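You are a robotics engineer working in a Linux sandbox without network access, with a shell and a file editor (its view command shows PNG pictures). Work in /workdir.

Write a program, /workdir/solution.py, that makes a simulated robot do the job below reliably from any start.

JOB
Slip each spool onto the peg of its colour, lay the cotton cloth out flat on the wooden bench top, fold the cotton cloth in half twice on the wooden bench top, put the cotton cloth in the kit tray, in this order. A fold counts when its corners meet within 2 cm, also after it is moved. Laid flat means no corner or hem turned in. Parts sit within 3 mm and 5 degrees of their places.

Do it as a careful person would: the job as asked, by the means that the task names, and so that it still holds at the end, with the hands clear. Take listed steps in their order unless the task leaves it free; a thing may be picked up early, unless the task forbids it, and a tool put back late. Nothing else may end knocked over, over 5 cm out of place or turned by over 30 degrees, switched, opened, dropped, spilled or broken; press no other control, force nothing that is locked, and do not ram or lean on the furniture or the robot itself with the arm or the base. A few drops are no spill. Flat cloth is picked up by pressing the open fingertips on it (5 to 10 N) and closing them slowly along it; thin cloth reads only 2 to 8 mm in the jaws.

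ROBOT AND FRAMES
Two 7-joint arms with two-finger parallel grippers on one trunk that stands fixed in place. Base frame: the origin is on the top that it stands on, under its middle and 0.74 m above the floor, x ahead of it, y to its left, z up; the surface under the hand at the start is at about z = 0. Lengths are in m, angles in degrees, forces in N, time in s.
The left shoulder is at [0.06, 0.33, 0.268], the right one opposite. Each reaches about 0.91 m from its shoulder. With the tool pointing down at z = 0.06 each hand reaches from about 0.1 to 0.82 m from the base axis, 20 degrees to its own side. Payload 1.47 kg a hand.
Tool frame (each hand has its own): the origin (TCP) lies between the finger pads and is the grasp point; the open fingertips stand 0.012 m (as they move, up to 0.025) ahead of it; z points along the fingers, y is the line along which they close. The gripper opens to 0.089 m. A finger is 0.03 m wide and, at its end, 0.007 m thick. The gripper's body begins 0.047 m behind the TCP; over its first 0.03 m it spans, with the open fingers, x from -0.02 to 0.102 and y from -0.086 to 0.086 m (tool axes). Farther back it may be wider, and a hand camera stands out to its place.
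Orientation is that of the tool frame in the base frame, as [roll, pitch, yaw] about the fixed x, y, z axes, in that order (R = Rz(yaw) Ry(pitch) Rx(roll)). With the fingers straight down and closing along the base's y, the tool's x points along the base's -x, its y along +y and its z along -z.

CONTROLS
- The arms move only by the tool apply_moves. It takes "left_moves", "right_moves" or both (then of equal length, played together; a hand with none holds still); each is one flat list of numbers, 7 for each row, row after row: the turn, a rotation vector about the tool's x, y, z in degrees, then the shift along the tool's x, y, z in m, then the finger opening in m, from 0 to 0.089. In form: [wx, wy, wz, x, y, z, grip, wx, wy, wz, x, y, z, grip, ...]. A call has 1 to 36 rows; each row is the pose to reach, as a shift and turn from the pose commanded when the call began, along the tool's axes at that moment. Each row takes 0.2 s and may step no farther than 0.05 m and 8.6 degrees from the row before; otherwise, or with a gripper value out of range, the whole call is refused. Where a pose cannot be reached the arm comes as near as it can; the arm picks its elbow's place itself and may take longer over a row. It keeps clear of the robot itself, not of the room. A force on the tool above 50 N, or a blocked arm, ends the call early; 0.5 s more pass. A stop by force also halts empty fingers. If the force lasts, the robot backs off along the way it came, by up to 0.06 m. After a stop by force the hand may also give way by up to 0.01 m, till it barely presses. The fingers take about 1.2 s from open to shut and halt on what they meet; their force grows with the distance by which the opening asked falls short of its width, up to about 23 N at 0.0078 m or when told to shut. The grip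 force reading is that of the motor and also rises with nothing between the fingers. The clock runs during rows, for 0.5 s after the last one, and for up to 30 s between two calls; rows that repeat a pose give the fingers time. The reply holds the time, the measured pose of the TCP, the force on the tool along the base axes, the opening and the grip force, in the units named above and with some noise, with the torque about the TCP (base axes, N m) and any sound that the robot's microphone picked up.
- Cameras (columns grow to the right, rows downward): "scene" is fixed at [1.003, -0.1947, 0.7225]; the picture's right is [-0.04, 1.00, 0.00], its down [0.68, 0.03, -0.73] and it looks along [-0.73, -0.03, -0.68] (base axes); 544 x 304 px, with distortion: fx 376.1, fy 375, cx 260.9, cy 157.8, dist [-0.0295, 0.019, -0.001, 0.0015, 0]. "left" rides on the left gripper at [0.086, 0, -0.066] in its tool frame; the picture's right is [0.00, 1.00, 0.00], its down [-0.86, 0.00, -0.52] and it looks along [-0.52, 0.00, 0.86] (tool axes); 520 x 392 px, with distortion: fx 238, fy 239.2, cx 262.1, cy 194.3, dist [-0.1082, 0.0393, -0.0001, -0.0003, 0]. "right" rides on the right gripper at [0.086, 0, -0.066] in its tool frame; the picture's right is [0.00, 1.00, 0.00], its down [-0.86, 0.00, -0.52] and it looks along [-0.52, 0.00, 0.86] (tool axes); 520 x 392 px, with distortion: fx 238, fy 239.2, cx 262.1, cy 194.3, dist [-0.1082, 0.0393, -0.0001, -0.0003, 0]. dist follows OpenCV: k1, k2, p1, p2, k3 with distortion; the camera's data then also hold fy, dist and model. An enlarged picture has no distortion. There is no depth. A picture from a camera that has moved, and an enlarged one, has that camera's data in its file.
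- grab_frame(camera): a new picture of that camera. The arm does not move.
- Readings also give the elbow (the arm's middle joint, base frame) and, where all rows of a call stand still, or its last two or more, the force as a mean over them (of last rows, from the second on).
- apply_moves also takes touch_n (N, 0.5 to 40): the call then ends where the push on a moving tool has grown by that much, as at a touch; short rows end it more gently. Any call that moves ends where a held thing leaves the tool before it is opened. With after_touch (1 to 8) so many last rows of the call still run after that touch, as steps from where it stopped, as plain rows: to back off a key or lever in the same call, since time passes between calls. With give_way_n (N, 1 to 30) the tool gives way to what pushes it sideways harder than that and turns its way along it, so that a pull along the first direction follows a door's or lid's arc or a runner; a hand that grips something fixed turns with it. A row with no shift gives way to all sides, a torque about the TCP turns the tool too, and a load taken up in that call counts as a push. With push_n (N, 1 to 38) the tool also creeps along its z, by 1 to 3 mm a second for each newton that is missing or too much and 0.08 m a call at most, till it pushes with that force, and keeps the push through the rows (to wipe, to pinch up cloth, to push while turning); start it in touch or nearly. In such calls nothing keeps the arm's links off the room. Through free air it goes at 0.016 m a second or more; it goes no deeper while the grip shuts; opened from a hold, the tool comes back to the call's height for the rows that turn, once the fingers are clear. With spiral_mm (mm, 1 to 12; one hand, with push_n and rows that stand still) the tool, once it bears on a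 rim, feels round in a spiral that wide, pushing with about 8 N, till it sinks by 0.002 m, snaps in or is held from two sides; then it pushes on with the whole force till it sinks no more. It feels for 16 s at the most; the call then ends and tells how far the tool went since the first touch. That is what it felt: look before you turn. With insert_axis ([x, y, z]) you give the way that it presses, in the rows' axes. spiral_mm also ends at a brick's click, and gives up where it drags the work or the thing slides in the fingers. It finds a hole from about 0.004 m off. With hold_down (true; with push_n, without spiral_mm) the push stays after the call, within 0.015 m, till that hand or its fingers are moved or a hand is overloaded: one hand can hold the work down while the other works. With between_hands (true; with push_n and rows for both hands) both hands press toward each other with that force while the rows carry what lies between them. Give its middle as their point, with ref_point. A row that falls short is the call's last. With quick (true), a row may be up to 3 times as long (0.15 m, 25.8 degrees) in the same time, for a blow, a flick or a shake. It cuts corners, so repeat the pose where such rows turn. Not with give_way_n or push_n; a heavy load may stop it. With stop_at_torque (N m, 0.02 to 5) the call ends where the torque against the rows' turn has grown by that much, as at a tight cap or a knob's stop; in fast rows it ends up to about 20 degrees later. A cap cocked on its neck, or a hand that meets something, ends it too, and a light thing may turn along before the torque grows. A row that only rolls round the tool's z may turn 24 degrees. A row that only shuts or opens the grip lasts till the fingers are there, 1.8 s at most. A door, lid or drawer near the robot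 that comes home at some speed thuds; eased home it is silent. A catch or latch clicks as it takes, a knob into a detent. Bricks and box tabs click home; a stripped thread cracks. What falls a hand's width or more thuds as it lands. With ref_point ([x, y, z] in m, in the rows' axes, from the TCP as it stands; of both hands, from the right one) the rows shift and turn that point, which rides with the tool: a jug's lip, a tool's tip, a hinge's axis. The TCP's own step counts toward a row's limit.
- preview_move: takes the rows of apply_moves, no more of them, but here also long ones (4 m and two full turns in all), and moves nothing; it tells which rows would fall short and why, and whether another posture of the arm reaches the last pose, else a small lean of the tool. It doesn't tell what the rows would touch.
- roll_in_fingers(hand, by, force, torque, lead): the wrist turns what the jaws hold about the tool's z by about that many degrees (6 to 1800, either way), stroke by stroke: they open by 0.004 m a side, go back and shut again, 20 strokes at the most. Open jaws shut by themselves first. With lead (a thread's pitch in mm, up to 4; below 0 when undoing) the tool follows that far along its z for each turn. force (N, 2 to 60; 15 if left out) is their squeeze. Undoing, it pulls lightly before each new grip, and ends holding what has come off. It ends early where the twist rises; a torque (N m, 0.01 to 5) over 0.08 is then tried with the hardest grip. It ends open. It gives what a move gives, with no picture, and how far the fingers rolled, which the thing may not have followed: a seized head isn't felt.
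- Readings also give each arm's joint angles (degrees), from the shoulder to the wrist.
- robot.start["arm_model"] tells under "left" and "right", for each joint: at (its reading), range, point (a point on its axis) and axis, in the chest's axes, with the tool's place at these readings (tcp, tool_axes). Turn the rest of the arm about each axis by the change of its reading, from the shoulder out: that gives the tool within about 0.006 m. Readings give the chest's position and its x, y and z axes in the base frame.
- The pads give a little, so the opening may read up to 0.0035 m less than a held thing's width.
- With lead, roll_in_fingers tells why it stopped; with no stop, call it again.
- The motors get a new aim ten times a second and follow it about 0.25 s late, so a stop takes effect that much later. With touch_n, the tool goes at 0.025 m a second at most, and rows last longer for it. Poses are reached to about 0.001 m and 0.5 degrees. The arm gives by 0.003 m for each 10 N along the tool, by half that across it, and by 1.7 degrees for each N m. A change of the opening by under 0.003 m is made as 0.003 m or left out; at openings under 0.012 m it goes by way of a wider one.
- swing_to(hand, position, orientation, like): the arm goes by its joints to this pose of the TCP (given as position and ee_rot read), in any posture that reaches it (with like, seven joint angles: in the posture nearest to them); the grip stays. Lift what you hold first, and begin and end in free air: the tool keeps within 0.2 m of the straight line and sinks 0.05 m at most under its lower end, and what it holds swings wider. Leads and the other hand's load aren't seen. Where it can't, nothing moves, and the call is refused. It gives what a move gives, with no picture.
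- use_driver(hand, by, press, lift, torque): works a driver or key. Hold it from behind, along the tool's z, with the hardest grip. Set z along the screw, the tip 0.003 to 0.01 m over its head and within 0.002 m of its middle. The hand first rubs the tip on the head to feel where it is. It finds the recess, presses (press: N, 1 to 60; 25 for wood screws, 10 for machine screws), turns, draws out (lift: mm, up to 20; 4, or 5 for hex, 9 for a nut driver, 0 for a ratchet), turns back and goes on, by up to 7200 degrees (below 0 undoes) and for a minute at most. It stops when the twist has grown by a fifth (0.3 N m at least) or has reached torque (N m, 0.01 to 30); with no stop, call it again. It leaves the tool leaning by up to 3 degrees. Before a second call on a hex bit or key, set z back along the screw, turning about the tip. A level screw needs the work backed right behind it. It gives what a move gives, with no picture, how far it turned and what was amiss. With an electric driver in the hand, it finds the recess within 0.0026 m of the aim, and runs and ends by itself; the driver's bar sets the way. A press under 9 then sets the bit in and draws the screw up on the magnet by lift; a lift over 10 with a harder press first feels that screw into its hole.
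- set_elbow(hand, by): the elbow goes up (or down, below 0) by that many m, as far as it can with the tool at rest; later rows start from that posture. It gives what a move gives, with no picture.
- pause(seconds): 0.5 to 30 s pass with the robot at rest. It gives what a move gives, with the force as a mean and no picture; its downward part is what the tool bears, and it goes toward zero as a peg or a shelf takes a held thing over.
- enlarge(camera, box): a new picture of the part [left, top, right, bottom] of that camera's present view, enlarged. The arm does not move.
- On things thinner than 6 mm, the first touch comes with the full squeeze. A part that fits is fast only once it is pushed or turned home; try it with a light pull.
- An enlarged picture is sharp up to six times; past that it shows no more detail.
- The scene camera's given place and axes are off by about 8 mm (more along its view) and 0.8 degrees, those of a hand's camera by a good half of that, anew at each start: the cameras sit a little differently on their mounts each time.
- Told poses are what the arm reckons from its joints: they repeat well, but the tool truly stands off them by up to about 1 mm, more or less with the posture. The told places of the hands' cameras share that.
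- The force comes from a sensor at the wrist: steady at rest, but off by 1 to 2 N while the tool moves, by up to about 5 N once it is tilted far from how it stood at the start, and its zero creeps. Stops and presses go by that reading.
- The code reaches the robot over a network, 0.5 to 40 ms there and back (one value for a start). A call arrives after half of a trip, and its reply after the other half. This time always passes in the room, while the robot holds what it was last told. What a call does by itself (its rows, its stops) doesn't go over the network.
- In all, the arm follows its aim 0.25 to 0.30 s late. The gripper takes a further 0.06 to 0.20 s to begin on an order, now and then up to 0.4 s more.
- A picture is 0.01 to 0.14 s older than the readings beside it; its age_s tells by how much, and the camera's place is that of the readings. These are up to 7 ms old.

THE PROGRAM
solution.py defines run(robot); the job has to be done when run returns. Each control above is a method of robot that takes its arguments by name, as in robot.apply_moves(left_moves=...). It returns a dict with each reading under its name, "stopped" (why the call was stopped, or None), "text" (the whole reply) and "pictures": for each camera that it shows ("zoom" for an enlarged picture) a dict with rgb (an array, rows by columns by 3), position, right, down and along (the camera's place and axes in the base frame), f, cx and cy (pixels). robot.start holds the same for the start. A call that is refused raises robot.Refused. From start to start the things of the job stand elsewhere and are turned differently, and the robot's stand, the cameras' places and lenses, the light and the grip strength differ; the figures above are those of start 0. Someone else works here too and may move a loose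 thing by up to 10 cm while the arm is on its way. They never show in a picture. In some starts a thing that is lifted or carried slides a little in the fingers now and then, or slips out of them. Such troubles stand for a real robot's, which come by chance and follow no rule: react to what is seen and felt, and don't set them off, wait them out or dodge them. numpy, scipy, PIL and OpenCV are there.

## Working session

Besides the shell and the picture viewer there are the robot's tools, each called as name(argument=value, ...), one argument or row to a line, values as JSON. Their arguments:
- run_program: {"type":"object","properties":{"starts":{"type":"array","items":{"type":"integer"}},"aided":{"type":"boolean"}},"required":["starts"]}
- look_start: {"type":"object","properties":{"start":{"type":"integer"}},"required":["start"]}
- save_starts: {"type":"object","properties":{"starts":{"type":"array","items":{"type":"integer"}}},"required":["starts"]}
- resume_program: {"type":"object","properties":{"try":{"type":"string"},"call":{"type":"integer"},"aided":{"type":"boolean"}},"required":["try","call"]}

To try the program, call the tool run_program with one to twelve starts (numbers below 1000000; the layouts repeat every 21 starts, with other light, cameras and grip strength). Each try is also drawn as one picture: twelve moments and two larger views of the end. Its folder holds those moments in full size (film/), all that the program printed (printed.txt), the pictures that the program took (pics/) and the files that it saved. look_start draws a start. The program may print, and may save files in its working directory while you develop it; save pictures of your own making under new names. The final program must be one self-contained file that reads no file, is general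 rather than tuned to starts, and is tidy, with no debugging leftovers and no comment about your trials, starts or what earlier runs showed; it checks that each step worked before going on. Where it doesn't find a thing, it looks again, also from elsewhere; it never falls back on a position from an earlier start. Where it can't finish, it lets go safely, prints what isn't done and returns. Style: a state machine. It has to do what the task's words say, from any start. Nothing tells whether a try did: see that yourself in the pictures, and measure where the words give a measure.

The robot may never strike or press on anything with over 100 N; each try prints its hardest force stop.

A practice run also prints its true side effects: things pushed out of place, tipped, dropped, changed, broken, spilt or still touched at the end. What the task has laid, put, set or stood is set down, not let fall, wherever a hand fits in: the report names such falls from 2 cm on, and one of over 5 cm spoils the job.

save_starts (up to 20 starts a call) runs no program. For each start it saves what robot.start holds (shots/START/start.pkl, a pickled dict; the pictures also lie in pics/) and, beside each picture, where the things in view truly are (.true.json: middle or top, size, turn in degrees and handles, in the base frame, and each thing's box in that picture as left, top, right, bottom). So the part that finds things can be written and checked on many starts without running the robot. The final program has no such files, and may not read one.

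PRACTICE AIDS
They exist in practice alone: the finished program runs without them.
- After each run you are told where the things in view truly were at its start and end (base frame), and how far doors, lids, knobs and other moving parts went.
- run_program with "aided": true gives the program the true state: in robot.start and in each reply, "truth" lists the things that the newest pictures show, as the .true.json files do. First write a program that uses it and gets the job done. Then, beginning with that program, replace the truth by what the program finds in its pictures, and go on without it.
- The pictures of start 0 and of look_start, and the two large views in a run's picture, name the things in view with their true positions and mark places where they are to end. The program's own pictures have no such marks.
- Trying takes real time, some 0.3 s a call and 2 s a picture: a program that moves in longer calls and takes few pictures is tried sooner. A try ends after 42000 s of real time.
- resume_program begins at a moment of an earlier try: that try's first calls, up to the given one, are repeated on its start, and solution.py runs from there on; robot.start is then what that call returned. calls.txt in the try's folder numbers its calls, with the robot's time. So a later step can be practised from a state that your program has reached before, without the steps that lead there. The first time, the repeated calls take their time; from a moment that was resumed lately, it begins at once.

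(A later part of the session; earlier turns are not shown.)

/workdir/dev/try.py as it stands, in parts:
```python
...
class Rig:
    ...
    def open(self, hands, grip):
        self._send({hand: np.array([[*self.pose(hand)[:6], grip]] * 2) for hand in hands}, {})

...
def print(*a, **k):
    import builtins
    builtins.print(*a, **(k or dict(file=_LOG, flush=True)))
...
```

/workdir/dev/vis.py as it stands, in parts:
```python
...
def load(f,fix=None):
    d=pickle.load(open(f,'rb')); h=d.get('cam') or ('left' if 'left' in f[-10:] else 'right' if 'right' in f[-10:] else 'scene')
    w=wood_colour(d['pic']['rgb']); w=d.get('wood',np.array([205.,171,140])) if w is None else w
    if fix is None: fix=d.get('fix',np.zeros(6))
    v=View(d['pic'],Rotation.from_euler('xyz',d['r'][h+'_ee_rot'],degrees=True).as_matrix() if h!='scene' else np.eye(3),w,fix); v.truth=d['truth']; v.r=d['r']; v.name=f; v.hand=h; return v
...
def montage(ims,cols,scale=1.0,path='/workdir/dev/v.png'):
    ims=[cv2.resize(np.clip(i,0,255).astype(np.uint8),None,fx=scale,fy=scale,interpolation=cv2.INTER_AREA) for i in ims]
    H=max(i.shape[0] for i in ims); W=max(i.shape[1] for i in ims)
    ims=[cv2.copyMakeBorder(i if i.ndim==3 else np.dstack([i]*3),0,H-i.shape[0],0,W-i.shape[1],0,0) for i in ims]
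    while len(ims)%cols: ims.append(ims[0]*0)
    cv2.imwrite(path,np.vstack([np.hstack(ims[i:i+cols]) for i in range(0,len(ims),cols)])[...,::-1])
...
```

```bash
cd /workdir; cat dev/hooks.py; cat dev/seq.py; cat dev/stows.py; cat dev/f1.py; cat dev/top.py; cat dev/vis.py; cat dev/build.sh
```

```text
# ---- development hooks (not part of the final program)
import os, pickle, time, traceback
START = int(os.getcwd().split('start')[-1].split('_')[0])
_LOG = open('log.txt', 'w')
def log(*a): print(' '.join(map(str, a)).replace('np.float64', '').replace('np.', ''), file=_LOG, flush=True)
def print(*a, **k):
    import builtins
    builtins.print(*a, **(k or dict(file=_LOG, flush=True)))
def mm(x): return np.round(np.asarray(x, float) * 1000).astype(int).tolist()
class Dev: t = 0; n = 0; truth = None; t0 = time.time(); tag = ''; job = None; why = None; cloth = None
def tcloth(): return Dev.cloth
def tspread():
    c = np.array(Dev.cloth['own_corners']); d = sorted(dist(a, b) for i, a in enumerate(c) for b in c[:i]); return mm([d[1], d[-1]])
def show(tag=''):
    c = tcloth()
    if c: log('TRUE', tag, 'call', Dev.n, mm(c['own_corners']), 'open', c['lies_open'], 'top', c['top_z'], 'spread', tspread())
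_call = Rig.call
def _logged(self, control, **kw):
    r = _call(self, control, **kw)
    Dev.n += 1
    if r.get('truth'):
        Dev.truth = r['truth']; Dev.cloth = next((t for t in Dev.truth if 'cloth' in t['name'] and 'own_corners' in t), Dev.cloth)
    if 'left_position' in r and not r.get('pictures'):
        opt = ' '.join(f'{k}={v}' for k, v in kw.items() if k not in ('left_moves', 'right_moves', 'like', 'position', 'orientation', 'hand', 'insert_axis'))
        Dev.t = r['time_s']
        for h in HANDS:
            if h + '_moves' in kw or kw.get('hand') == h:
                log(f"  [{Dev.n}] t={r['time_s']} {h[0]}{' swing' * (control == 'swing_to')} p={self.position(h).round(4).tolist()} o={[round(x) for x in self.pose(h)[3:6]]} F={r[h+'_force']} w={self.width(h)} gf={r[h+'_gripper_force']} j={[round(x) for x in self.joints(h)]} {opt} {'STOP '+r['stopped'][:110] if r['stopped'] else ''}")
        if 'spiral_mm' in kw: log('   TEXT', r.get('text', '')[-300:].replace('\n', ' '))
    return r
Rig.call = _logged
_view = Eyes._view
def _view2(self, hand, picture):
    v = _view(self, hand, picture)
    if type(self.rig.robot).__name__ != 'Fake' or os.environ.get('KEEP'):
        pickle.dump(dict(pic=picture, cam=hand, truth=Dev.truth, wood=v.wood, fix=self.fix[hand], r={k: x for k, x in self.rig.now.items() if k not in ('pictures', 'truth', 'text', 'arm_model')}), open(f"k{Dev.n:03d}_{Dev.tag}_{hand}.pkl", 'wb'))
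    return v
Eyes._view = _view2
def explain(rig,balls):
    R=Arm.RADII; out={}
    D=spatial.distance.cdist(balls['left'],balls['right'])-R[:,None]-R; out['arms%s'%(tuple(int(i) for i in np.unravel_index(D.argmin(),D.shape)),)]=D.min()
    out['rack']=(np.linalg.norm(np.maximum(balls['right'][:,:2]-[rig.RACK_FRONT,rig.right_edge-0.015],0),axis=1)-R).min()
    for h,own in balls.items():
        h=h[0]; out[h+'wall']=(own[:,0]-R).min()-rig.REAR_LIMIT
        out[h+'bench']=(np.linalg.norm(np.maximum(own[Arm.PALM,::2]-[rig.front,0],0),axis=1)-R[Arm.PALM]).min()
        out[h+'sway']=rig.ELBOW_SWAY-abs((own[5,:2]-own[2,:2])@perp(unit(own[11,:2]-own[2,:2])))
        D=spatial.distance.cdist(own,rig.things[:,:3])-R[:,None]-rig.things[:,3]; i,j=np.unravel_index(D.argmin(),D.shape); out[f"{h}{i}{'pole' if j<len(Rig.POLE) else 'spool' if j>=len(rig.things)-4 else 'rim'}"]=D.min()
        out[h+'self']=(np.linalg.norm(own[Arm.HAND,None]-own[:3],axis=2)-R[Arm.HAND,None]-R[:3]).min()+0.015
    k=min(out,key=out.get); return f'{k}{out[k]*1000:.0f}'
class Lazy:
    def __init__(s, *a): s.a = a
    def __repr__(s): return explain(*s.a)
_inv, _gap = Arm.inverse, Rig.gap
def _inv2(self, q, position, rot, **k):
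    r = _inv(self, q, position, rot, **k)
    if r is None: Dev.why = f'IK{self.hand[0]}{mm(position)}{np.round(q).astype(int).tolist()}'.replace(' ', '')
    return r
def _gap2(self, balls):
    v = _gap(self, balls)
    if v < 0:
        Dev.why = Lazy(self, dict(balls))
    return v
Arm.inverse, Rig.gap = _inv2, _gap2
def _state(name):
    f = getattr(Job, name)
    def g(self):
        Dev.job = self; Dev.tag = name + (str(dict(spread=0, flat=0, strip=1).get(self.form, 2)) if name == 'inspect' else ''); c0 = time.process_time()
        log('STATE', name, 't', Dev.t, 'real', round(time.time() - Dev.t0))
        if name in globals().get('STOP_AT', ()) or time.time() - Dev.t0 > globals().get('MAX_REAL', 5400): return 'end'
        try:
            r = f(self)
        except Trouble as e:
            log('TROUBLE', e, [f'{x.name}:{x.lineno}' for x in traceback.extract_tb(e.__traceback__)[1:]], Dev.why); show('trouble'); raise
        except Exception:
            log('CRASH', traceback.format_exc()); raise
        if name == 'survey':
            p = self.place; log('SURVEY', 'front', mm(self.rig.front), 'right', mm(self.rig.right_edge), 'tray', mm(p.tray.centre), 'cloth', mm(p.cloth_at), {h: (mm(x[:3]), np.degrees(x[3:]).round(2).tolist()) for h, x in p.eyes.fix.items()})
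        if name == 'mount_spools': log('SPOOLS', [(mm(t['centre']), t['tilt']) for t in Dev.truth or [] if 'spool' in t['name']], 'filled', self.place.tray.filled, 'pegs', mm(list(self.place.tray.pegs.values())))
        if name == 'feel_edge': log('FRONT', round(self.rig.front, 4))
        if name == 'inspect':
            c = self.cloth; fr = c.frame()
            log('SEEN', Dev.tag, 'area', round(c.area / SIZE ** 2, 3), 'cut', int(c.cut.sum()), fr and ('corners', mm(fr[0]), 'sides', mm(np.linalg.norm(fr[0] - np.roll(fr[0], 1, 0), axis=1)), 'gaps', mm(fr[1])), '->', r); show(Dev.tag)
        if time.process_time() - c0 > 5: log('  cpu', round(time.process_time() - c0))
        return r
    setattr(Job, name, g)
for _n in Job.LIMITS: _state(_n)
def _trace(cls, name, say):
    f = getattr(cls, name)
    def g(self, *a, **k):
        try: r = f(self, *a, **k)
        except Trouble: log(name.upper(), 'failed', say(self, None, *a, **k)); raise
        log(name.upper(), say(self, r, *a, **k)); return r
    setattr(cls, name, g)
_w = lambda s: [(s.rig.width(h), s.rig.now[h + '_gripper_force']) for h in HANDS]
_trace(Fingers, 'pinch', lambda s, r, ways, d: ({h: (mm(w['tip'][:2]), round(w['yaw']), np.round(w['lean']).tolist()) for h, w in ways.items()}, _w(s)))
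_trace(Spreading, 'lay_by', lambda s, r, facing, ends: (r, facing, [(mm(ends[h].place), getattr(Dev, 'worths', {}).get(id(ends[h]), 0)) for h in HANDS], mm(s.place.cloth_at) if r else str(Dev.why)))
_trace(Spreading, 'draw', lambda s, r, c, f, t: (r, mm(c.place), round(c.clean, 2), mm(t)))
_trace(Brink, 'clamp', lambda s, r, front, *a: (r, {h: mm(x) for h, x in front.items()}, _w(s)) if r is not False else (r, Dev.why))
_trace(Folding, 'first', lambda s, r, *a: mm(s.place.cloth_at))
_trace(Stowing, 'stow', lambda s, r, *a: (mm(s.place.tray.bay), round(bearing(s.place.tray.along)), s.rig.pose('left')[3:6].round().tolist()))
_trace(Spools, 'slip_on', lambda s, r, peg, tilt: (r, np.round(peg * 1000, 1).tolist(), tilt, round(s.height(), 4)))
_share = hanging_depth
def hanging_depth(view, left, right):
    v = _share(view, left, right); log('HANG', round(v, 3), 'span', mm(dist(left, right))); show('hang')
    pickle.dump(dict(pic=view.picture, cam='scene', truth=Dev.truth, wood=view.wood, tips=(left, right), r={}), open(f'k{Dev.n:03d}_hang_scene.pkl', 'wb')); return v
_choices = Spreading.choices
def _choices2(self, cloth):
    r = _choices(self, cloth); Dev.worths = {}
    for k, (w, a, b) in enumerate(r): Dev.worths[id(a)] = Dev.worths[id(b)] = f"{'fresh' if a.jaws < 0.045 else '#'}{k}:{w:.1f}"
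    log('CHOICES', 'stale', self.stale, [(round(float(w), 1), mm(a.place), mm(b.place)) for w, a, b in r[:4]]); return r
Spreading.choices = _choices2
_trace(Spools, 'stand_up', lambda s, r, view, colour: (colour, [(mm(t['centre']), t['tilt'], t['yaw']) for t in Dev.truth or [] if 'spool' in t['name']]))
_trace(Spools, 'take_toppled', lambda s, r, spot, axis: (r, mm(spot), round(axis), s.rig.pose(s.hand)[3:6].round().tolist(), [(mm(t['centre']), t['tilt'], t['yaw']) for t in Dev.truth or [] if 'spool' in t['name'] and t['tilt'] > 5]))
_carry = Fingers.carry
def _carry2(self, ways):
    _carry(self, ways)
    if Dev.tag in ('fold_twice', 'stow') and len(ways['left']) == 2 and max(map(self.rig.width, HANDS)) > 0.005 and type(self.rig.robot).__name__ != 'Fake':
        self.place.eyes.wide(max(HANDS, key=self.rig.width))
Fingers.carry = _carry2
_trace(Fingers, 'stroke', lambda s, r, corners, centre, pull=0.0: (r, {h: mm(c) for h, c in corners.items()}, 'pull', mm(pull), '' if r else Dev.why))
def _dragged(self, corner, f=Folding.dragged):
    r = f(self, corner); log('DRAGGED', mm(corner), round(float(r) * 1000, 1)); show('k=.82'); return r
Folding.dragged = _dragged
_carry_b = Fingers.carry
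def _carry3(self, ways):
    _carry_b(self, ways)
    if Dev.tag == 'fold_twice' and len(ways['left']) == 2 and type(self.rig.robot).__name__ != 'Fake':
        self.place.eyes.wide('right'); show('clamp' if 'by' not in ways['left'][0] else 'landed')
Fingers.carry = _carry3
import sys,glob,re
run=sys.argv[1]; starts=sys.argv[2:]
for d in sorted(glob.glob(f'/workdir/runs/{run}_start*'),key=lambda d:int(d.split('start')[-1])):
    s=d.split('start')[-1]
    if starts and s not in starts: continue
    out=[];hang=''
    for l in open(d+'/log.txt'):
        w=l.split()
        if l.startswith('TRUE inspect'): out.append(f"[{w[3]}:{l.split('open')[1].split()[0]}"+(f"/{l.split('spread')[1].strip(' []'+chr(10)).split(', ')[w[1][-1]=='2']}" if w[1][-1]!='0' else '')+']')
        elif l.startswith('HANG'): hang=f' H{float(w[1]):.2f},{w[3]}'
        elif l.startswith('LAY_BY (True'):
            m=eval(l[7:]); out.append(f"L{m[1]}({m[2][0][1]}{hang})")
        elif l.startswith('DRAW (True'): out.append(f"d({eval(l[5:])[2]})")
        elif l.startswith('TROUBLE'): out.append('!<'+l[8:].split(' [')[0][:45]+'>')
        elif l.startswith('CRASH'): out.append('CRASH')
        elif l.startswith('STATE') and w[1] not in ('inspect','spread','survey','feel_edge'): out.append(dict(haul='h',fold_once='F1',bring_out='b',fold_twice='F2',turn_round='R',stow='STOW',finish='FIN',smooth='sm',mount_spools='M').get(w[1],w[1]))
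    last=[l for l in open(d+'/log.txt') if l.startswith('STATE')][-1].split()
    print(s,' '.join(out),'t',last[3],'real',last[5],'\n')
import sys,glob,re,numpy as np
for run in sys.argv[1:]:
  for d in sorted(glob.glob(f'/workdir/runs/{run}_start*')):
    L=open(d+'/log.txt').read().split('\n')
    for i,l in enumerate(L):
        if not l.startswith('STOW ('): continue
        bay,yaw,pose=eval(l[5:])
        j=max(k for k in range(i) if L[k].startswith('CLAMP (True')); c=eval(L[j][6:])
        pre=[x for x in L[:j] if x.startswith('TRUE inspect2')][-1]
        seen=next((x for x in L[i:] if x.startswith('SEEN')),''); true=next((x for x in L[i:] if x.startswith('TRUE inspect')),'')
        mv=[x for x in L[j:i] if x.startswith('  [')]
        F=[np.linalg.norm(eval(re.search(r'F=(\[.*?\])',x)[1])[:2]) for x in mv if '] t=' in x and ' l ' in x]
        o=[re.search(r'o=(\[.*?\])',x)[1].replace(' ','') for x in mv[-6:-4]]
        m=re.search(r"'corners', (\[\[.*?\]\])",seen)
        if not m: continue
        C=np.array(eval(m[1])); t=np.array([np.cos(np.radians(pose[0])),np.sin(np.radians(pose[0]))]); s=np.sort((C-bay)@t)
        top=lambda x:int(float(re.search(r'top (\S+)',x)[1])*1000)
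        oc=np.array(eval(re.search(r'(\[\[.*?\]\])',pre)[1]))
        print(d.split('/')[-1].replace('start',''),'top',top(pre),'->',top(true),'ends',s.round().astype(int).tolist(),'len',round(s[2:].mean()-s[:2].mean()),'w',[int(w*1e4) for w,_ in c[2]],'F',np.round(F[:-1]).astype(int).tolist(),*o,'preC',(oc[:,0]-c[1]['left'][0]).tolist(), 'stop' if any('STOP' in x for x in mv) else '')
import sys,glob,re,numpy as np
T=lambda l:np.array(eval(re.search(r'(\[\[.*?\]\])',l)[1]))
for run in sys.argv[1:]:
  for d in sorted(glob.glob(f'/workdir/runs/{run}_start*')):
    L=open(d+'/log.txt').read().split('\n')
    for i,l in enumerate(L):
        if not l.startswith('STATE fold_once'): continue
        pre=T([x for x in L[:i] if x.startswith('TRUE inspect')][-1])
        pin=next((x for x in L[i:] if x.startswith('PINCH')),None); post=[x for x in L[i:] if x.startswith('TRUE inspect')]
        if not post or 'failed' in pin: continue
        P,w=eval(pin[6:]); a,b=(np.array(P[h][0]) for h in ('left','right')); u=(a-b)/np.linalg.norm(a-b); n=np.array([-u[1],u[0]])
        off=[((pre[:,:2]-p)@n) for p in (a,b)]; al=(pre[:,:2]-(a+b)/2)@u
        mis=[round(float(off[0][al>0].sum()/2),1),round(float(off[1][al<0].sum()/2),1)]
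        C=T(post[0]); out=[]
        for side in (al>0,al<0):
            k=np.flatnonzero(side); k=k[np.argsort(off[0][k])]; out.append((C[k[1]]-C[k[0]]).tolist()+[int(C[k[0],0]>400)])
        D=[np.linalg.norm(pre[0]-pre[2]),np.linalg.norm(pre[1]-pre[3])]
        print(d.split('/')[-1].replace('start',''),'head',round(np.degrees(np.arctan2(u[1],u[0]))),'mis',mis,'w',[int(x[0]*1e4) for x in w],'diag',np.round(D).astype(int).tolist(),'d(+n minus -n) L,R',out,'z',pre[:,2].tolist(),'yaw',[P[h][1] for h in P],[P[h][2] for h in P if any(P[h][2])])
# top.py RUN cols scale start:call ...   rectified top views (x up, y left) with true corners
from vis import *
run,cols,sc=sys.argv[1],int(sys.argv[2]),float(sys.argv[3]); ims=[]; half=float(os.environ.get('HALF',0.23))
for a in sys.argv[4:]:
    s,k=a.split(':'); f=glob.glob(f'/workdir/runs/{run}_start{s}/k{int(k):03d}_*.pkl')[0]; v=load(f)
    c=[t for t in v.truth if 'own_corners' in t][0]; C=np.array(c['own_corners']); mid=(C[:,:2].min(0)+C[:,:2].max(0))/2 if c['lies_open']>0.7 else np.array(c['centre'][:2])
    ch=Chart(mid,half,half/230,-90); im=show(v.sample(ch.points,0.003)[0])[::-1].copy()
    for i,p in enumerate(C):
        q=ch.pixel(p[:2]); q=(int(q[0]),int(im.shape[0]-1-q[1])); cv2.circle(im,q,3,(255,0,0),-1); cv2.putText(im,f'{i} z{round(p[2]*1000)}',(q[0]-14,q[1]-6),0,0.42,(200,0,0),1)
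    cv2.putText(im,f"{a} open {c['lies_open']} top {c['top_z']}",(3,13),0,0.5,(0,0,0),1); ims.append(im)
montage(ims,cols,sc)
import pickle,glob,sys,os,numpy as np,cv2,time,json
ns={}
exec(''.join(open(f).read() for f in sorted(glob.glob('/workdir/src/*.py'))),ns); globals().update(ns)
np.set_printoptions(precision=3,suppress=True,linewidth=200)
def load(f,fix=None):
    d=pickle.load(open(f,'rb')); h=d.get('cam') or ('left' if 'left' in f[-10:] else 'right' if 'right' in f[-10:] else 'scene')
    w=wood_colour(d['pic']['rgb']); w=d.get('wood',np.array([205.,171,140])) if w is None else w
    if fix is None: fix=d.get('fix',np.zeros(6))
    v=View(d['pic'],Rotation.from_euler('xyz',d['r'][h+'_ee_rot'],degrees=True).as_matrix() if h!='scene' else np.eye(3),w,fix); v.truth=d['truth']; v.r=d['r']; v.name=f; v.hand=h; return v
def dirs(run): return sorted(glob.glob(f'/workdir/runs/{run}_start*'),key=lambda d:int(d.split('start')[-1]))
def show(rgb): return np.ascontiguousarray(np.clip(rgb*[205,171,140],0,255).astype(np.uint8))
def montage(ims,cols,scale=1.0,path='/workdir/dev/v.png'):
    ims=[cv2.resize(np.clip(i,0,255).astype(np.uint8),None,fx=scale,fy=scale,interpolation=cv2.INTER_AREA) for i in ims]
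    H=max(i.shape[0] for i in ims); W=max(i.shape[1] for i in ims)
    ims=[cv2.copyMakeBorder(i if i.ndim==3 else np.dstack([i]*3),0,H-i.shape[0],0,W-i.shape[1],0,0) for i in ims]
    while len(ims)%cols: ims.append(ims[0]*0)
    cv2.imwrite(path,np.vstack([np.hstack(ims[i:i+cols]) for i in range(0,len(ims),cols)])[...,::-1])
if os.path.exists('/workdir/dev/v.png'): os.remove('/workdir/dev/v.png')
#!/bin/bash
# build.sh        -> dev/try.py (with hooks) ; build.sh dev -> solution.py with hooks ; build.sh final -> solution.py without
cd /workdir; cat src/*.py dev/hooks.py $2 > dev/try.py
[ "$1" = dev ] && cp dev/try.py solution.py
[ "$1" = final ] && cat src/*.py > solution.py
true
```

```bash
cd /workdir; python3 dev/seq.py 043 141 150 134 137
```

```text
134 M M [74:0.27] L0(#0:2.5 H0.27,283) [93:0.65] L180(#0:2.4 H0.28,306) [108:0.68] h [121:1.0] h [134:1.0] sm [155:1.0] F1 [171:0.5/12] b [178:0.53/12] F2 [196:0.27/11] R [205:0.27/21] b [212:0.26/23] STOW [226:0.25/195] FIN t 422.9 real 939 

137 M !<stopped in row 8 (left hand): the held thing > M M [80:0.22] d(0.01) [94:0.4] L0(#0:1.7 H0.19,281) [113:0.42] L0(fresh0:1.6 H0.20,278) [132:0.55] L180(#0:3.4 H0.30,333) [150:0.79] h [163:0.99] sm [180:0.99] F1 [192:0.5/16] b [199:0.52/22] F2 [218:0.27/21] R [227:0.27/22] b [234:0.26/22] STOW [248:0.26/28] FIN t 471.5 real 1120 

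141 M M [75:0.23] L0(#0:0.9 H0.05,285) [94:0.41] L180(#0:3.1 H0.13,308) [116:0.45] L180(#0:2.8 H0.12,285) [135:0.46] L180(#0:2.8 H0.17,320) [153:0.28] L0(fresh0:2.8 H0.15,247) [172:0.33] L180(#0:2.2 H0.06,331) [190:0.44] L0(#0:1.9 H0.10,315) [209:0.43] L180(#0:2.7 H0.08,322) [227:0.62] L180(#0:2.7 H0.09,308) [245:0.58] L180(#0:3.3 H0.15,320) [263:0.48] L0(fresh0:2.2 H0.19,238) [290:0.38] L0(#0:1.7 H0.14,303) [308:0.4] L0(fresh0:1.6 H0.09,242) [327:0.36] L0(#0:1.7 H0.09,310) [345:0.39] L180(#0:1.7 H0.06,326) [363:0.37] L0(fresh0:2.2 H0.13,241) [382:0.28] h [396:0.27] L180(#0:1.8 H0.21,308) [415:0.43] L180(#0:1.8 H0.11,291) [434:0.49] L180(#0:2.4 H0.19,306) [452:0.51] L180(#0:2.4 H0.20,315) [470:0.47] L180(#0:3.2 H0.20,305) [488:0.53] L0(fresh0:3.4 H0.18,252) [507:0.44] L0(#0:2.2 H0.09,321) [525:0.43] L180(#0:2.9 H0.07,349) [543:0.41] L0(fresh0:2.2 H0.17,266) [566:0.36] L180(#0:1.1 H0.31,259) [585:0.42] L180(#0:1.8 H0.25,280) [604:0.35] L0(fresh0:2.2 H0.19,243) [623:0.38] L180(#0:1.7 H0.09,342) t 1287.5 real 3611 

150 M M [79:0.21] L180(#2:0.9 H0.12,306) [97:0.33] L180(#0:1.2 H0.11,277) [116:0.28] L0(fresh0:1.6 H0.13,303) [135:0.26] L180(#0:1.6 H0.13,346) [153:0.31] L0(fresh0:1.6 H0.13,259) [172:0.3] L180(#0:0.8 H0.08,271) [191:0.29] L0(#0:1.7 H0.04,277) [210:0.26] L0(fresh0:2.2 H0.10,309) [228:0.31] h [242:0.33] L180(#0:1.8 H0.30,306) [260:0.77] h [273:0.97] L0(#0:2.7 H0.30,309) [291:0.79] h [304:0.98] L0(#0:1.8 H0.28,338) [318:0.82] h [331:0.99] L0(#0:1.5 H0.26,335) [346:0.83] h [359:0.99] L0(#0:1.5 H0.28,322) [377:0.82] h [390:1.0] L0(#0:1.4 H0.32,334) [408:0.86] h [421:1.0] L0(#0:1.5 H0.28,324) [439:0.82] h [452:1.0] sm [469:1.0] F1 [481:0.5/13] b [488:0.52/22] F2 [506:0.27/7] R [515:0.26/6] b [522:0.26/9] STOW [551:0.26/7] FIN t 1086.3 real 2743 
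```

```bash
cd /workdir/dev; grep -E "^SEEN|^TRUE inspect" ../runs/043_start150/log.txt | sed -n 20,48p | cut -c1-260; HALF=0.23 python3 top.py 043 3 0.9 150:272 150:303 150:330 150:358 150:389 150:420
```

```text
TRUE inspect0 call 242 [[249, -308, 8], [296, -18, 7], [269, 29, 9], [333, -162, 1]] open 0.33 top 0.037 spread [149, 338]
SEEN inspect0 area 0.734 cut 0 ('corners', [[629, -233], [625, 104], [342, 97], [368, -246]], 'sides', [261, 337, 283, 345], 'gaps', [1, 2, 3, 17]) -> haul
TRUE inspect0 call 260 [[624, -222, -88], [652, 83, -52], [344, 101, 1], [387, -227, 1]] open 0.77 top 0.011 spread [308, 437]
SEEN inspect0 area 0.956 cut 0 ('corners', [[606, -235], [580, 114], [230, 100], [258, -245]], 'sides', [347, 349, 350, 346], 'gaps', [8, 16, 1, 12]) -> spread
TRUE inspect0 call 273 [[608, -225, 1], [566, 89, 24], [230, 104, 1], [273, -226, 1]] open 0.97 top 0.024 spread [333, 501]
SEEN inspect0 area 0.747 cut 0 ('corners', [[627, -286], [628, 62], [346, 36], [368, -313]], 'sides', [260, 348, 283, 349], 'gaps', [1, 3, 14, 7]) -> haul
TRUE inspect0 call 291 [[375, -311, 1], [650, -259, -63], [633, 71, -69], [365, 23, 1]] open 0.79 top 0.007 spread [287, 466]
SEEN inspect0 area 0.973 cut 0 ('corners', [[599, -307], [606, 43], [255, 39], [246, -310]], 'sides', [353, 350, 352, 350], 'gaps', [20, 4, 14, 5]) -> spread
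TRUE inspect0 call 304 [[250, -309, 1], [572, -287, 17], [608, 43, 1], [269, 24, 1]] open 0.98 top 0.017 spread [332, 502]
SEEN inspect0 area 0.793 cut 0 ('corners', [[626, -258], [626, 90], [337, 95], [343, -258]], 'sides', [283, 348, 289, 353], 'gaps', [1, 3, 3, 15]) -> haul
TRUE inspect0 call 318 [[624, -247, -69], [645, 80, -56], [340, 97, 1], [360, -241, 1]] open 0.82 top 0.007 spread [311, 452]
SEEN inspect0 area 0.981 cut 0 ('corners', [[586, -277], [604, 73], [251, 97], [235, -258]], 'sides', [351, 351, 354, 355], 'gaps', [7, 14, 1, 13]) -> spread
TRUE inspect0 call 331 [[589, -269, 1], [587, 59, 26], [250, 99, 1], [252, -240, 1]] open 0.99 top 0.026 spread [338, 500]
SEEN inspect0 area 0.795 cut 0 ('corners', [[627, -264], [627, 74], [335, 70], [339, -286]], 'sides', [288, 338, 293, 356], 'gaps', [2, 1, 18, 5]) -> haul
TRUE inspect0 call 346 [[628, 83, -50], [356, 57, 26], [342, -285, 1], [624, -243, -59]] open 0.83 top 0.026 spread [291, 469]
SEEN inspect0 area 0.98 cut 0 ('corners', [[600, -258], [587, 90], [232, 72], [250, -283]], 'sides', [350, 347, 355, 356], 'gaps', [8, 3, 17, 3]) -> spread
TRUE inspect0 call 359 [[585, 93, 1], [253, 59, 21], [249, -281, 1], [601, -248, 1]] open 0.99 top 0.021 spread [341, 503]
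SEEN inspect0 area 0.783 cut 0 ('corners', [[624, -263], [627, 86], [348, 102], [339, -250]], 'sides', [285, 348, 280, 352], 'gaps', [1, 1, 3, 17]) -> haul
TRUE inspect0 call 377 [[622, -262, -70], [636, 74, -60], [350, 105, 1], [359, -235, 1]] open 0.82 top 0.007 spread [294, 462]
SEEN inspect0 area 0.983 cut 0 ('corners', [[584, -279], [603, 73], [251, 103], [230, -247]], 'sides', [355, 353, 353, 350], 'gaps', [3, 17, 3, 15]) -> spread
TRUE inspect0 call 390 [[585, -276, 1], [590, 63, 13], [253, 105, 1], [252, -236, 1]] open 1.0 top 0.013 spread [339, 505]
SEEN inspect0 area 0.822 cut 0 ('corners', [[630, -266], [628, 83], [341, 91], [326, -263]], 'sides', [304, 350, 287, 354], 'gaps', [6, 3, 17, 4]) -> haul
TRUE inspect0 call 408 [[329, -262, 1], [649, -250, -41], [632, 79, -67], [355, 73, 1]] open 0.86 top 0.009 spread [323, 461]
SEEN inspect0 area 0.99 cut 0 ('corners', [[602, -264], [606, 90], [253, 91], [248, -264]], 'sides', [355, 354, 353, 355], 'gaps', [11, 4, 16, 3]) -> spread
TRUE inspect0 call 421 [[249, -263, 1], [594, -246, 19], [608, 90, 1], [269, 76, 1]] open 1.0 top 0.019 spread [339, 503]
SEEN inspect0 area 0.793 cut 0 ('corners', [[626, -263], [624, 86], [337, 90], [343, -264]], 'sides', [283, 349, 287, 355], 'gaps', [2, 0, 4, 12]) -> haul
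TRUE inspect0 call 439 [[339, 91, 1], [359, -255, 18], [628, -261, -70], [615, 77, -59]] open 0.82 top 0.018 spread [283, 461]
SEEN inspect0 area 0.99 cut 0 ('corners', [[595, -279], [607, 73], [252, 93], [240, -259]], 'sides', [355, 352, 355, 352], 'gaps', [4, 4, 3, 10]) -> smooth
TRUE inspect0 call 452 [[253, 93, 1], [257, -251, 19], [593, -276, 1], [608, 73, 1]] open 1.0 top 0.019 spread [344, 502]
```

View /workdir/dev/v.png

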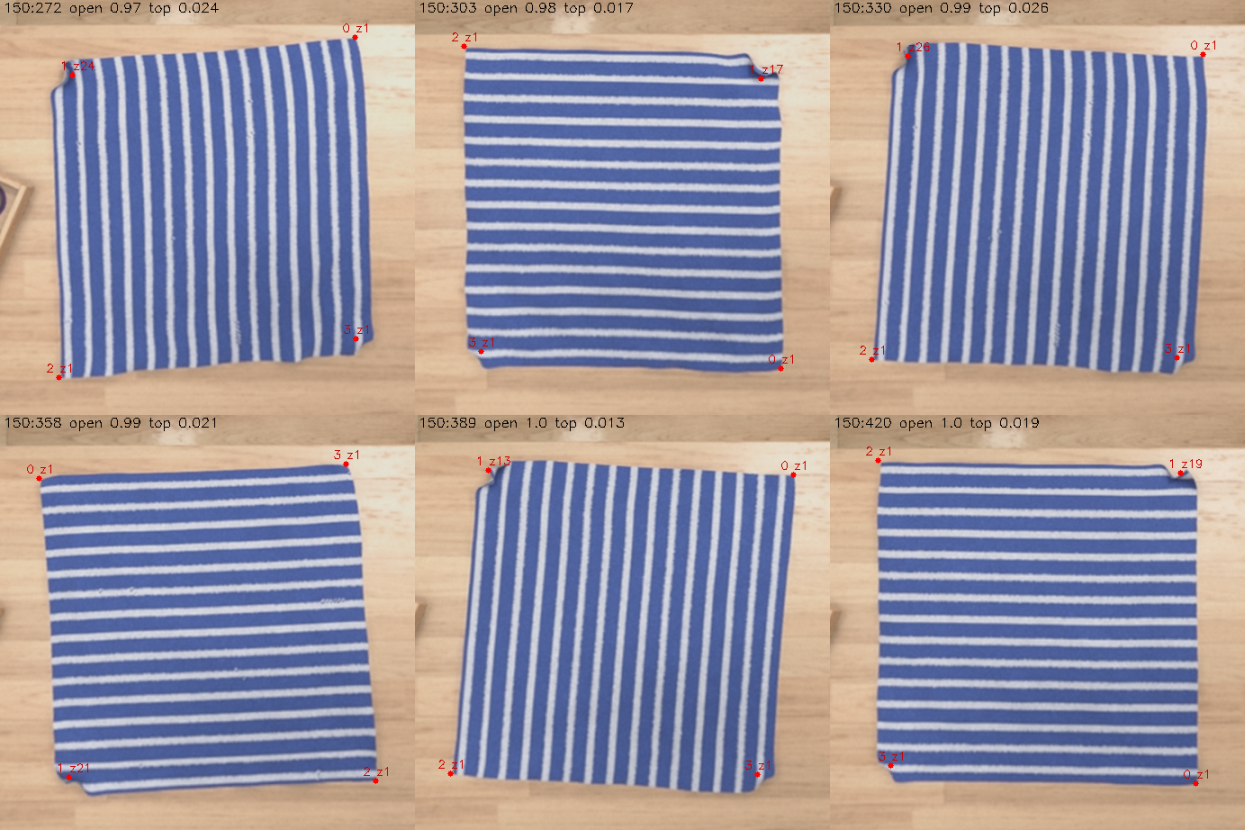

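```bash
cd /workdir/dev; ls ../runs/043_start141/ | grep hang | head -40 | tr '\n' ' '; grep -E "^HANG|^TRUE hang" ../runs/043_start141/log.txt | cut -c1-200 | head -40; python3 - <<'E'
from vis import *
fs=sorted(glob.glob('/workdir/runs/043_start141/k*hang_scene.pkl'))[:12]
ims=[]
for f in fs:
    d=pickle.load(open(f,'rb')); im=d['pic']['rgb'].copy(); cv2.putText(im,f.split('/')[-1][:4],(3,15),0,0.6,(255,0,0),2); ims.append(im)
print(d['pic']['position'])
montage(ims,3,0.9)
E
```

```text
k085_hang_scene.pkl k107_hang_scene.pkl k126_hang_scene.pkl k144_hang_scene.pkl k163_hang_scene.pkl k181_hang_scene.pkl k200_hang_scene.pkl k218_hang_scene.pkl k236_hang_scene.pkl k254_hang_scene.pkl k281_hang_scene.pkl k299_hang_scene.pkl k318_hang_scene.pkl k336_hang_scene.pkl k354_hang_scene.pkl k373_hang_scene.pkl k406_hang_scene.pkl k425_hang_scene.pkl k443_hang_scene.pkl k461_hang_scene.pkl k479_hang_scene.pkl k498_hang_scene.pkl k516_hang_scene.pkl k534_hang_scene.pkl k557_hang_scene.pkl k576_hang_scene.pkl k595_hang_scene.pkl k614_hang_scene.pkl k632_hang_scene.pkl HANG 0.054 span 285
TRUE hang call 85 [[324, 35, 76], [298, -283, 119], [294, -298, 364], [302, 11, 364]] open 0.12 top 0.386 spread [290, 441]
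HANG 0.13 span 308
TRUE hang call 107 [[277, 6, 269], [273, -300, 345], [314, -216, 78], [285, 37, 155]] open 0.13 top 0.379 spread [266, 387]
HANG 0.123 span 285
TRUE hang call 126 [[316, 63, 134], [290, -277, 86], [285, -300, 306], [255, 18, 310]] open 0.12 top 0.368 spread [221, 403]
HANG 0.168 span 320
TRUE hang call 144 [[300, 61, 349], [289, -289, 301], [371, -207, 138], [302, 34, 352]] open 0.19 top 0.37 spread [200, 353]
HANG 0.153 span 247
TRUE hang call 163 [[299, -16, 383], [316, -332, 367], [263, -342, 249], [267, -33, 211]] open 0.16 top 0.387 spread [176, 354]
HANG 0.06 span 331
TRUE hang call 181 [[297, 68, 110], [285, -275, 84], [295, -293, 362], [256, 30, 326]] open 0.1 top 0.369 spread [279, 440]
HANG 0.102 span 315
TRUE hang call 200 [[272, 37, 149], [275, -311, 167], [290, -312, 348], [281, 27, 340]] open 0.13 top 0.38 spread [191, 402]
HANG 0.084 span 322
TRUE hang call 218 [[293, 56, 336], [274, -299, 343], [301, -295, 54], [282, 44, 67]] open 0.07 top 0.367 spread [290, 450]
HANG 0.093 span 308
TRUE hang call 236 [[317, 65, 70], [293, -281, 52], [279, -302, 343], [281, 29, 351]] open 0.08 top 0.368 spread [292, 459]
HANG 0.147 span 320
TRUE hang call 254 [[298, 49, 306], [277, -300, 344], [305, -278, 54], [290, 52, 105]] open 0.09 top 0.368 spread [292, 426]
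HANG 0.186 span 238
TRUE hang call 281 [[320, 1, 362], [303, -332, 373], [280, -350, 242], [281, -153, 94]] open 0.13 top 0.373 spread [246, 373]
HANG 0.144 span 303
TRUE hang call 299 [[300, 42, 348], [303, -287, 383], [244, -329, 265], [282, -70, 104]] open 0.14 top 0.383 spread [269, 384]
HANG 0.09 span 242
TRUE hang call 318 [[302, 14, 287], [303, -326, 286], [265, -362, 281], [277, -81, 152]] open 0.12 top 0.384 spread [167, 378]
HANG 0.087 span 310
TRUE hang call 336 [[298, 46, 348], [289, -285, 297], [262, -318, 200], [279, 7, 184]] open 0.14 top 0.375 spread [170, 395]
HANG 0.057 span 326
TRUE hang call 354 [[300, 109, 204], [291, -227, 105], [276, -318, 314], [283, 4, 302]] open 0.12 top 0.374 spread [228, 442]
HANG 0.126 span 241
TRUE hang call 373 [[313, 41, 349], [278, -235, 197], [332, -365, 349], [300, -51, 353]] open 0.16 top 0.389 spread [207, 406]
HANG 0.208 span 308
TRUE hang call 406 [[297, 44, 358], [278, -288, 338], [303, -289, 71], [305, 25, 118]] open 0.11 top 0.372 spread [268, 440]
HANG 0.111 span 291
TRUE hang call 425 [[299, 76, 134], [303, -268, 110], [293, -300, 350], [289, 12, 337]] open 0.11 top 0.379 spread [242, 434]
HANG 0.186 span 306
TRUE hang call 443 [[297, 39, 307], [280, -311, 307], [303, -322, 90], [298, 20, 108]] open 0.1 top 0.368 spread [218, 421]
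HANG 0.198 span 315
TRUE hang call 461 [[311, 67, 141], [309, -284, 125], [268, -295, 270], [293, 28, 335]] open 0.12 top 0.367 spread [199, 387]
[ 0.423 -0.958  1.064]
```

View /workdir/dev/v.png

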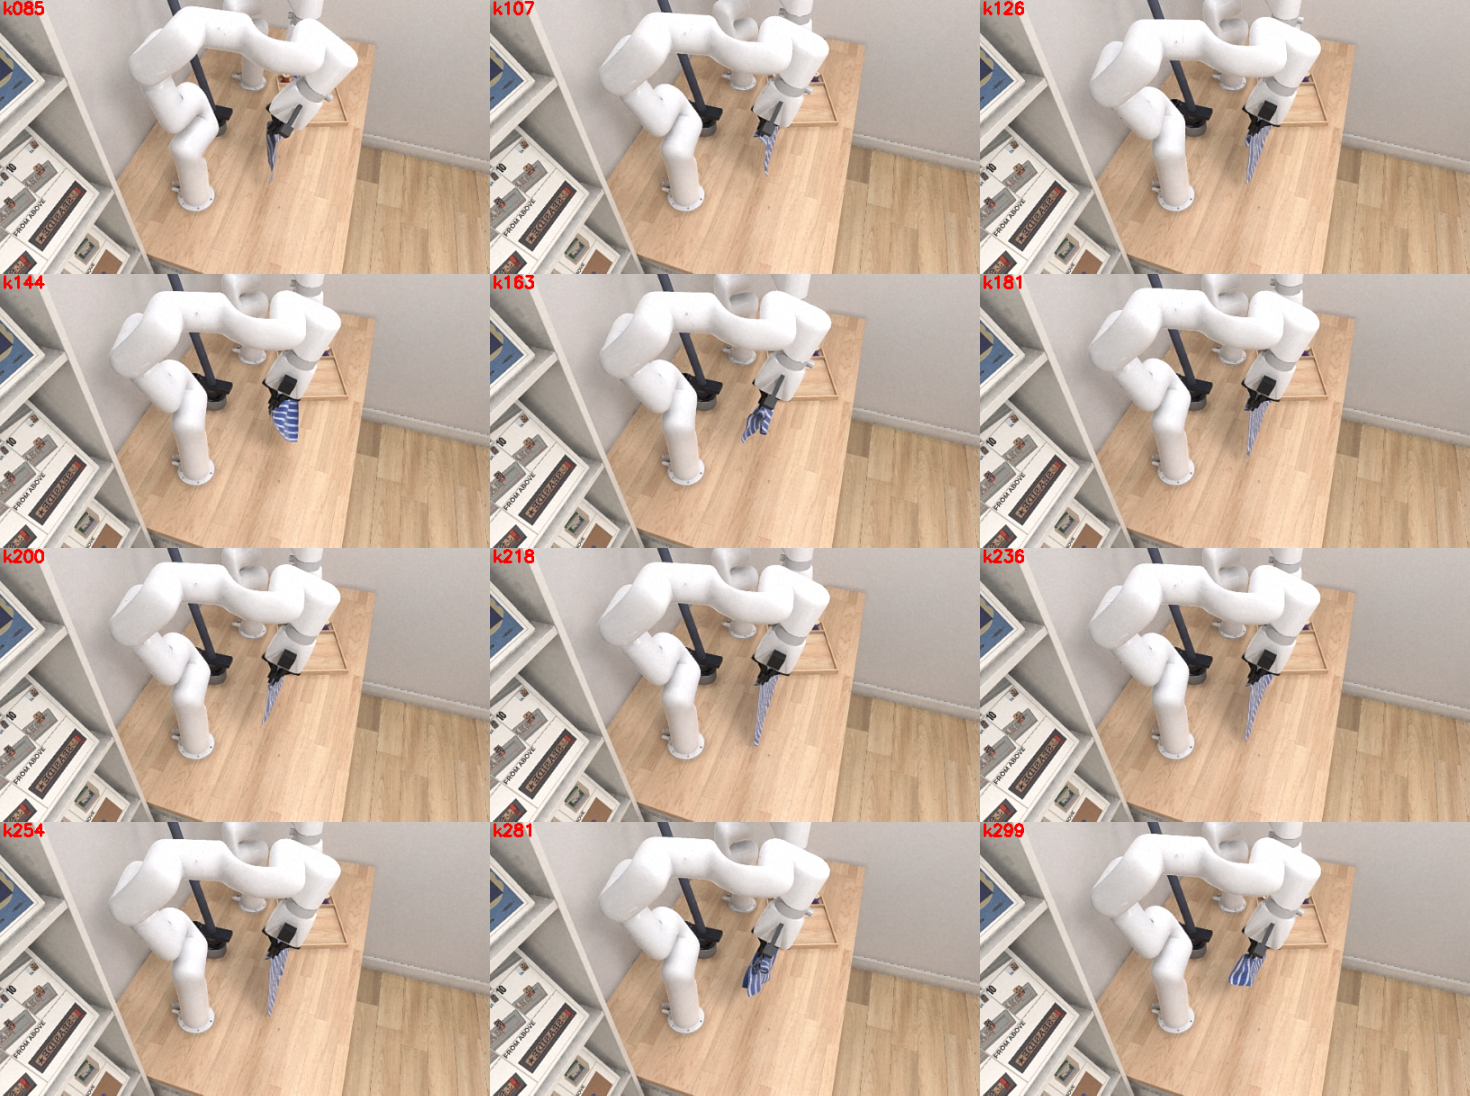

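```bash
cd /workdir; python3 - <<'E'
import pickle,glob,numpy as np
P={}
for f in glob.glob('shots/*/start.pkl'):
    d=pickle.load(open(f,'rb')); p=d['pictures']['scene']; P[int(f.split('/')[1])]=(np.round(p['position'],2).tolist(),np.round(p['along'],2).tolist(),round(p['f']))
for f in glob.glob('runs/04[0-3]_start*/k*hang_scene.pkl')+glob.glob('runs/03[5-9]_start*/k*hang_scene.pkl'):
    s=int(f.split('start')[1].split('/')[0].split('_')[0])
    if s in P: continue
    p=pickle.load(open(f,'rb'))['pic']; P[s]=(np.round(p['position'],2).tolist(),np.round(p['along'],2).tolist(),round(p['f']))
print(len(P))
for s in sorted(P,key=lambda s:P[s][0][0])[:22]: print(s,s%21,P[s])
A=np.array([v[0] for v in P.values()]); print(A.min(0),A.max(0)); print(sorted(A[:,1]))
E
cat dev/ample.py; cat dev/l0.py; cat dev/dry.py | head -150
```

```text
123
112 7 ([-0.06, 0.44, 0.92], [0.33, -0.46, -0.82], 299)
63 0 ([0.18, -0.9, 0.75], [0.05, 0.68, -0.73], 285)
15 15 ([0.3, -0.76, 0.77], [-0.19, 0.68, -0.7], 349)
18 18 ([0.32, -0.77, 0.72], [-0.16, 0.74, -0.66], 352)
101 17 ([0.37, -0.83, 0.62], [-0.27, 0.78, -0.57], 339)
85 1 ([0.39, -0.69, 0.78], [-0.26, 0.68, -0.68], 378)
141 15 ([0.42, -0.96, 1.06], [-0.21, 0.65, -0.73], 408)
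45 3 ([0.58, -0.75, 0.65], [-0.46, 0.68, -0.57], 366)
123 18 ([0.71, -0.63, 0.72], [-0.54, 0.56, -0.63], 408)
116 11 ([0.74, 0.71, 0.71], [-0.51, -0.61, -0.61], 345)
105 0 ([0.75, 0.19, 0.84], [-0.54, -0.35, -0.77], 284)
128 2 ([0.76, -0.65, 0.72], [-0.53, 0.6, -0.6], 400)
68 5 ([0.79, -0.47, 0.77], [-0.6, 0.46, -0.65], 408)
3 3 ([0.8, 0.03, 0.97], [-0.56, -0.0, -0.83], 408)
10 10 ([0.8, -0.31, 0.93], [-0.56, 0.26, -0.79], 408)
96 12 ([0.81, 0.58, 0.72], [-0.58, -0.51, -0.64], 374)
35 14 ([0.82, -0.21, 0.98], [-0.53, 0.18, -0.83], 389)
46 4 ([0.82, -0.17, 0.96], [-0.54, 0.23, -0.81], 408)
19 19 ([0.82, 0.23, 0.93], [-0.56, -0.2, -0.8], 358)
120 15 ([0.82, -0.48, 0.76], [-0.65, 0.39, -0.66], 408)
84 0 ([0.84, -0.56, 0.8], [-0.61, 0.35, -0.71], 402)
293 20 ([0.85, -0.53, 1.24], [-0.46, 0.35, -0.81], 408)
[-0.06 -0.96  0.62] [1.39 0.71 1.53]
[np.float64(-0.96), np.float64(-0.9), np.float64(-0.83), np.float64(-0.81), np.float64(-0.77), np.float64(-0.76), np.float64(-0.75), np.float64(-0.75), np.float64(-0.69), np.float64(-0.65), np.float64(-0.63), np.float64(-0.56), np.float64(-0.55), np.float64(-0.53), np.float64(-0.49), np.float64(-0.48), np.float64(-0.48), np.float64(-0.48), np.float64(-0.47), np.float64(-0.47), np.float64(-0.47), np.float64(-0.46), np.float64(-0.45), np.float64(-0.43), np.float64(-0.42), np.float64(-0.4), np.float64(-0.39), np.float64(-0.39), np.float64(-0.38), np.float64(-0.37), np.float64(-0.35), np.float64(-0.35), np.float64(-0.35), np.float64(-0.32), np.float64(-0.32), np.float64(-0.31), np.float64(-0.3), np.float64(-0.3), np.float64(-0.28), np.float64(-0.28), np.float64(-0.28), np.float64(-0.28), np.float64(-0.28), np.float64(-0.28), np.float64(-0.27), np.float64(-0.26), np.float64(-0.25), np.float64(-0.25), np.float64(-0.25), np.float64(-0.23), np.float64(-0.23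), np.float64(-0.22), np.float64(-0.21), np.float64(-0.2), np.float64(-0.19), np.float64(-0.19), np.float64(-0.18), np.float64(-0.18), np.float64(-0.18), np.float64(-0.17), np.float64(-0.17), np.float64(-0.16), np.float64(-0.14), np.float64(-0.13), np.float64(-0.1), np.float64(-0.1), np.float64(-0.09), np.float64(-0.09), np.float64(-0.08), np.float64(-0.08), np.float64(-0.06), np.float64(-0.06), np.float64(-0.06), np.float64(-0.06), np.float64(-0.05), np.float64(-0.04), np.float64(-0.04), np.float64(-0.04), np.float64(-0.03), np.float64(-0.01), np.float64(0.0), np.float64(0.01), np.float64(0.03), np.float64(0.03), np.float64(0.03), np.float64(0.04), np.float64(0.04), np.float64(0.04), np.float64(0.04), np.float64(0.06), np.float64(0.06), np.float64(0.06), np.float64(0.07), np.float64(0.08), np.float64(0.08), np.float64(0.09), np.float64(0.09), np.float64(0.1), np.float64(0.11), np.float64(0.12), np.float64(0.14), np.float64(0.15), np.float64(0.15), np.float64(0.15), np.float64(0.16), np.float64(0.17), np.float64(0.18), np.float64(0.18), np.float64(0.19), np.float64(0.2), np.float64(0.21), np.float64(0.23), np.float64(0.25), np.float64(0.29), np.float64(0.33), np.float64(0.36), np.float64(0.43), np.float64(0.44), np.float64(0.45), np.float64(0.52), np.float64(0.58), np.float64(0.69), np.float64(0.71)]
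import sys,glob,re,numpy as np
rows=[]
for run in sys.argv[1:]:
  for d in sorted(glob.glob(f'/workdir/runs/{run}_start*')):
    L=open(d+'/log.txt').read().split('\n'); area=None
    front=next((float(l.split()[1]) for l in L if l.startswith('FRONT')),None)
    for i,l in enumerate(L):
        if l.startswith('SEEN'): area=float(l.split()[3])
        if l.startswith('HANG'):
            dep,span=float(l.split()[1]),int(l.split()[3])
            j=next((k for k in range(i,len(L)) if L[k].startswith(('LAY_BY','TROUBLE'))),None)
            if j is None or not L[j].startswith('LAY_BY (True'): continue
            mv=[x for x in L[i:j] if x.startswith('  [')]
            p=eval(re.search(r'p=(\[.*?\])',mv[0])[1]); w=[float(re.search(r'w=(\S+)',x)[1]) for x in mv[:2]]
            tr=[x for x in L[j:] if x.startswith('TRUE inspect')]
            if not tr: continue
            C=np.array(eval(re.search(r'(\[\[.*?\]\])',tr[0])[1])); op=float(tr[0].split('open')[1].split()[0])
            nxt=[x.split()[1] for x in L[j:] if x.startswith('STATE') and x.split()[1]!='inspect'][:3]
            k=0
            while k<len(nxt) and nxt[k]=='haul': k+=1
            op2=float(tr[min(k,len(tr)-1)].split('open')[1].split()[0])
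            tag=re.search(r"'(\w*#?\d+:[-\d.]+)'",L[j]); 
            rows.append((area,d.split('/')[-1].replace('start',''),tag[1] if tag else '',span,dep,w,p[0]>front,C[:,2].min(),op,op2))
for r in sorted(rows):
    if r[6]: print(*r)
print()
for r in sorted(rows):
    if not r[6] and r[3]>250: print(*r)
import os; os.environ['OMP_NUM_THREADS']=os.environ['OPENBLAS_NUM_THREADS']='1'
import sys,time; sys.path.insert(0,'/workdir/dev')
from fake import *
n=int(os.environ.get('N',0)); ns=load(n,'/workdir/dev/try.py'); f=Fake(n,ns); ns['STOP_AT']=(os.environ.get('AT','fold_once'),); ns['run'](f)
globals().update({k:v for k,v in ns.items() if k not in ('__name__','print','log')}); job=Dev.job; rig,place,brink,fold,stow,fingers=job.rig,job.place,job.brink,job.folding,job.stowing,job.fingers
exec(open(sys.argv[1]).read())
import os; os.environ['OMP_NUM_THREADS']=os.environ['OPENBLAS_NUM_THREADS']='1'
import sys,time; sys.path.insert(0,'/workdir/dev')
from fake import *
cv2.setNumThreads(1)
n=int(sys.argv[1]); ns=load(n,'/workdir/dev/try.py'); f=Fake(n,ns); t=time.time(); ns['run'](f); L=open('log.txt').read().splitlines()
short={'survey':'V','mount_spools':'M','feel_edge':'E','inspect':'.','spread':'S','haul':'h','fold_once':'1','bring_out':'b','fold_twice':'2','turn_round':'r','stow':'T','finish':'F','smooth':'m','pat':'p'}
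print(n,''.join(short[l.split()[1]] if l.startswith('STATE') else '!' if l.startswith('TROUBLE') else 'd' if l.startswith('DRAW (True') else '' for l in L),'sim',f.r['time_s'],'cpu',round(time.time()-t),L[-1],*[l[:330] for l in L if l.startswith('TROUBLE')][:1])
```

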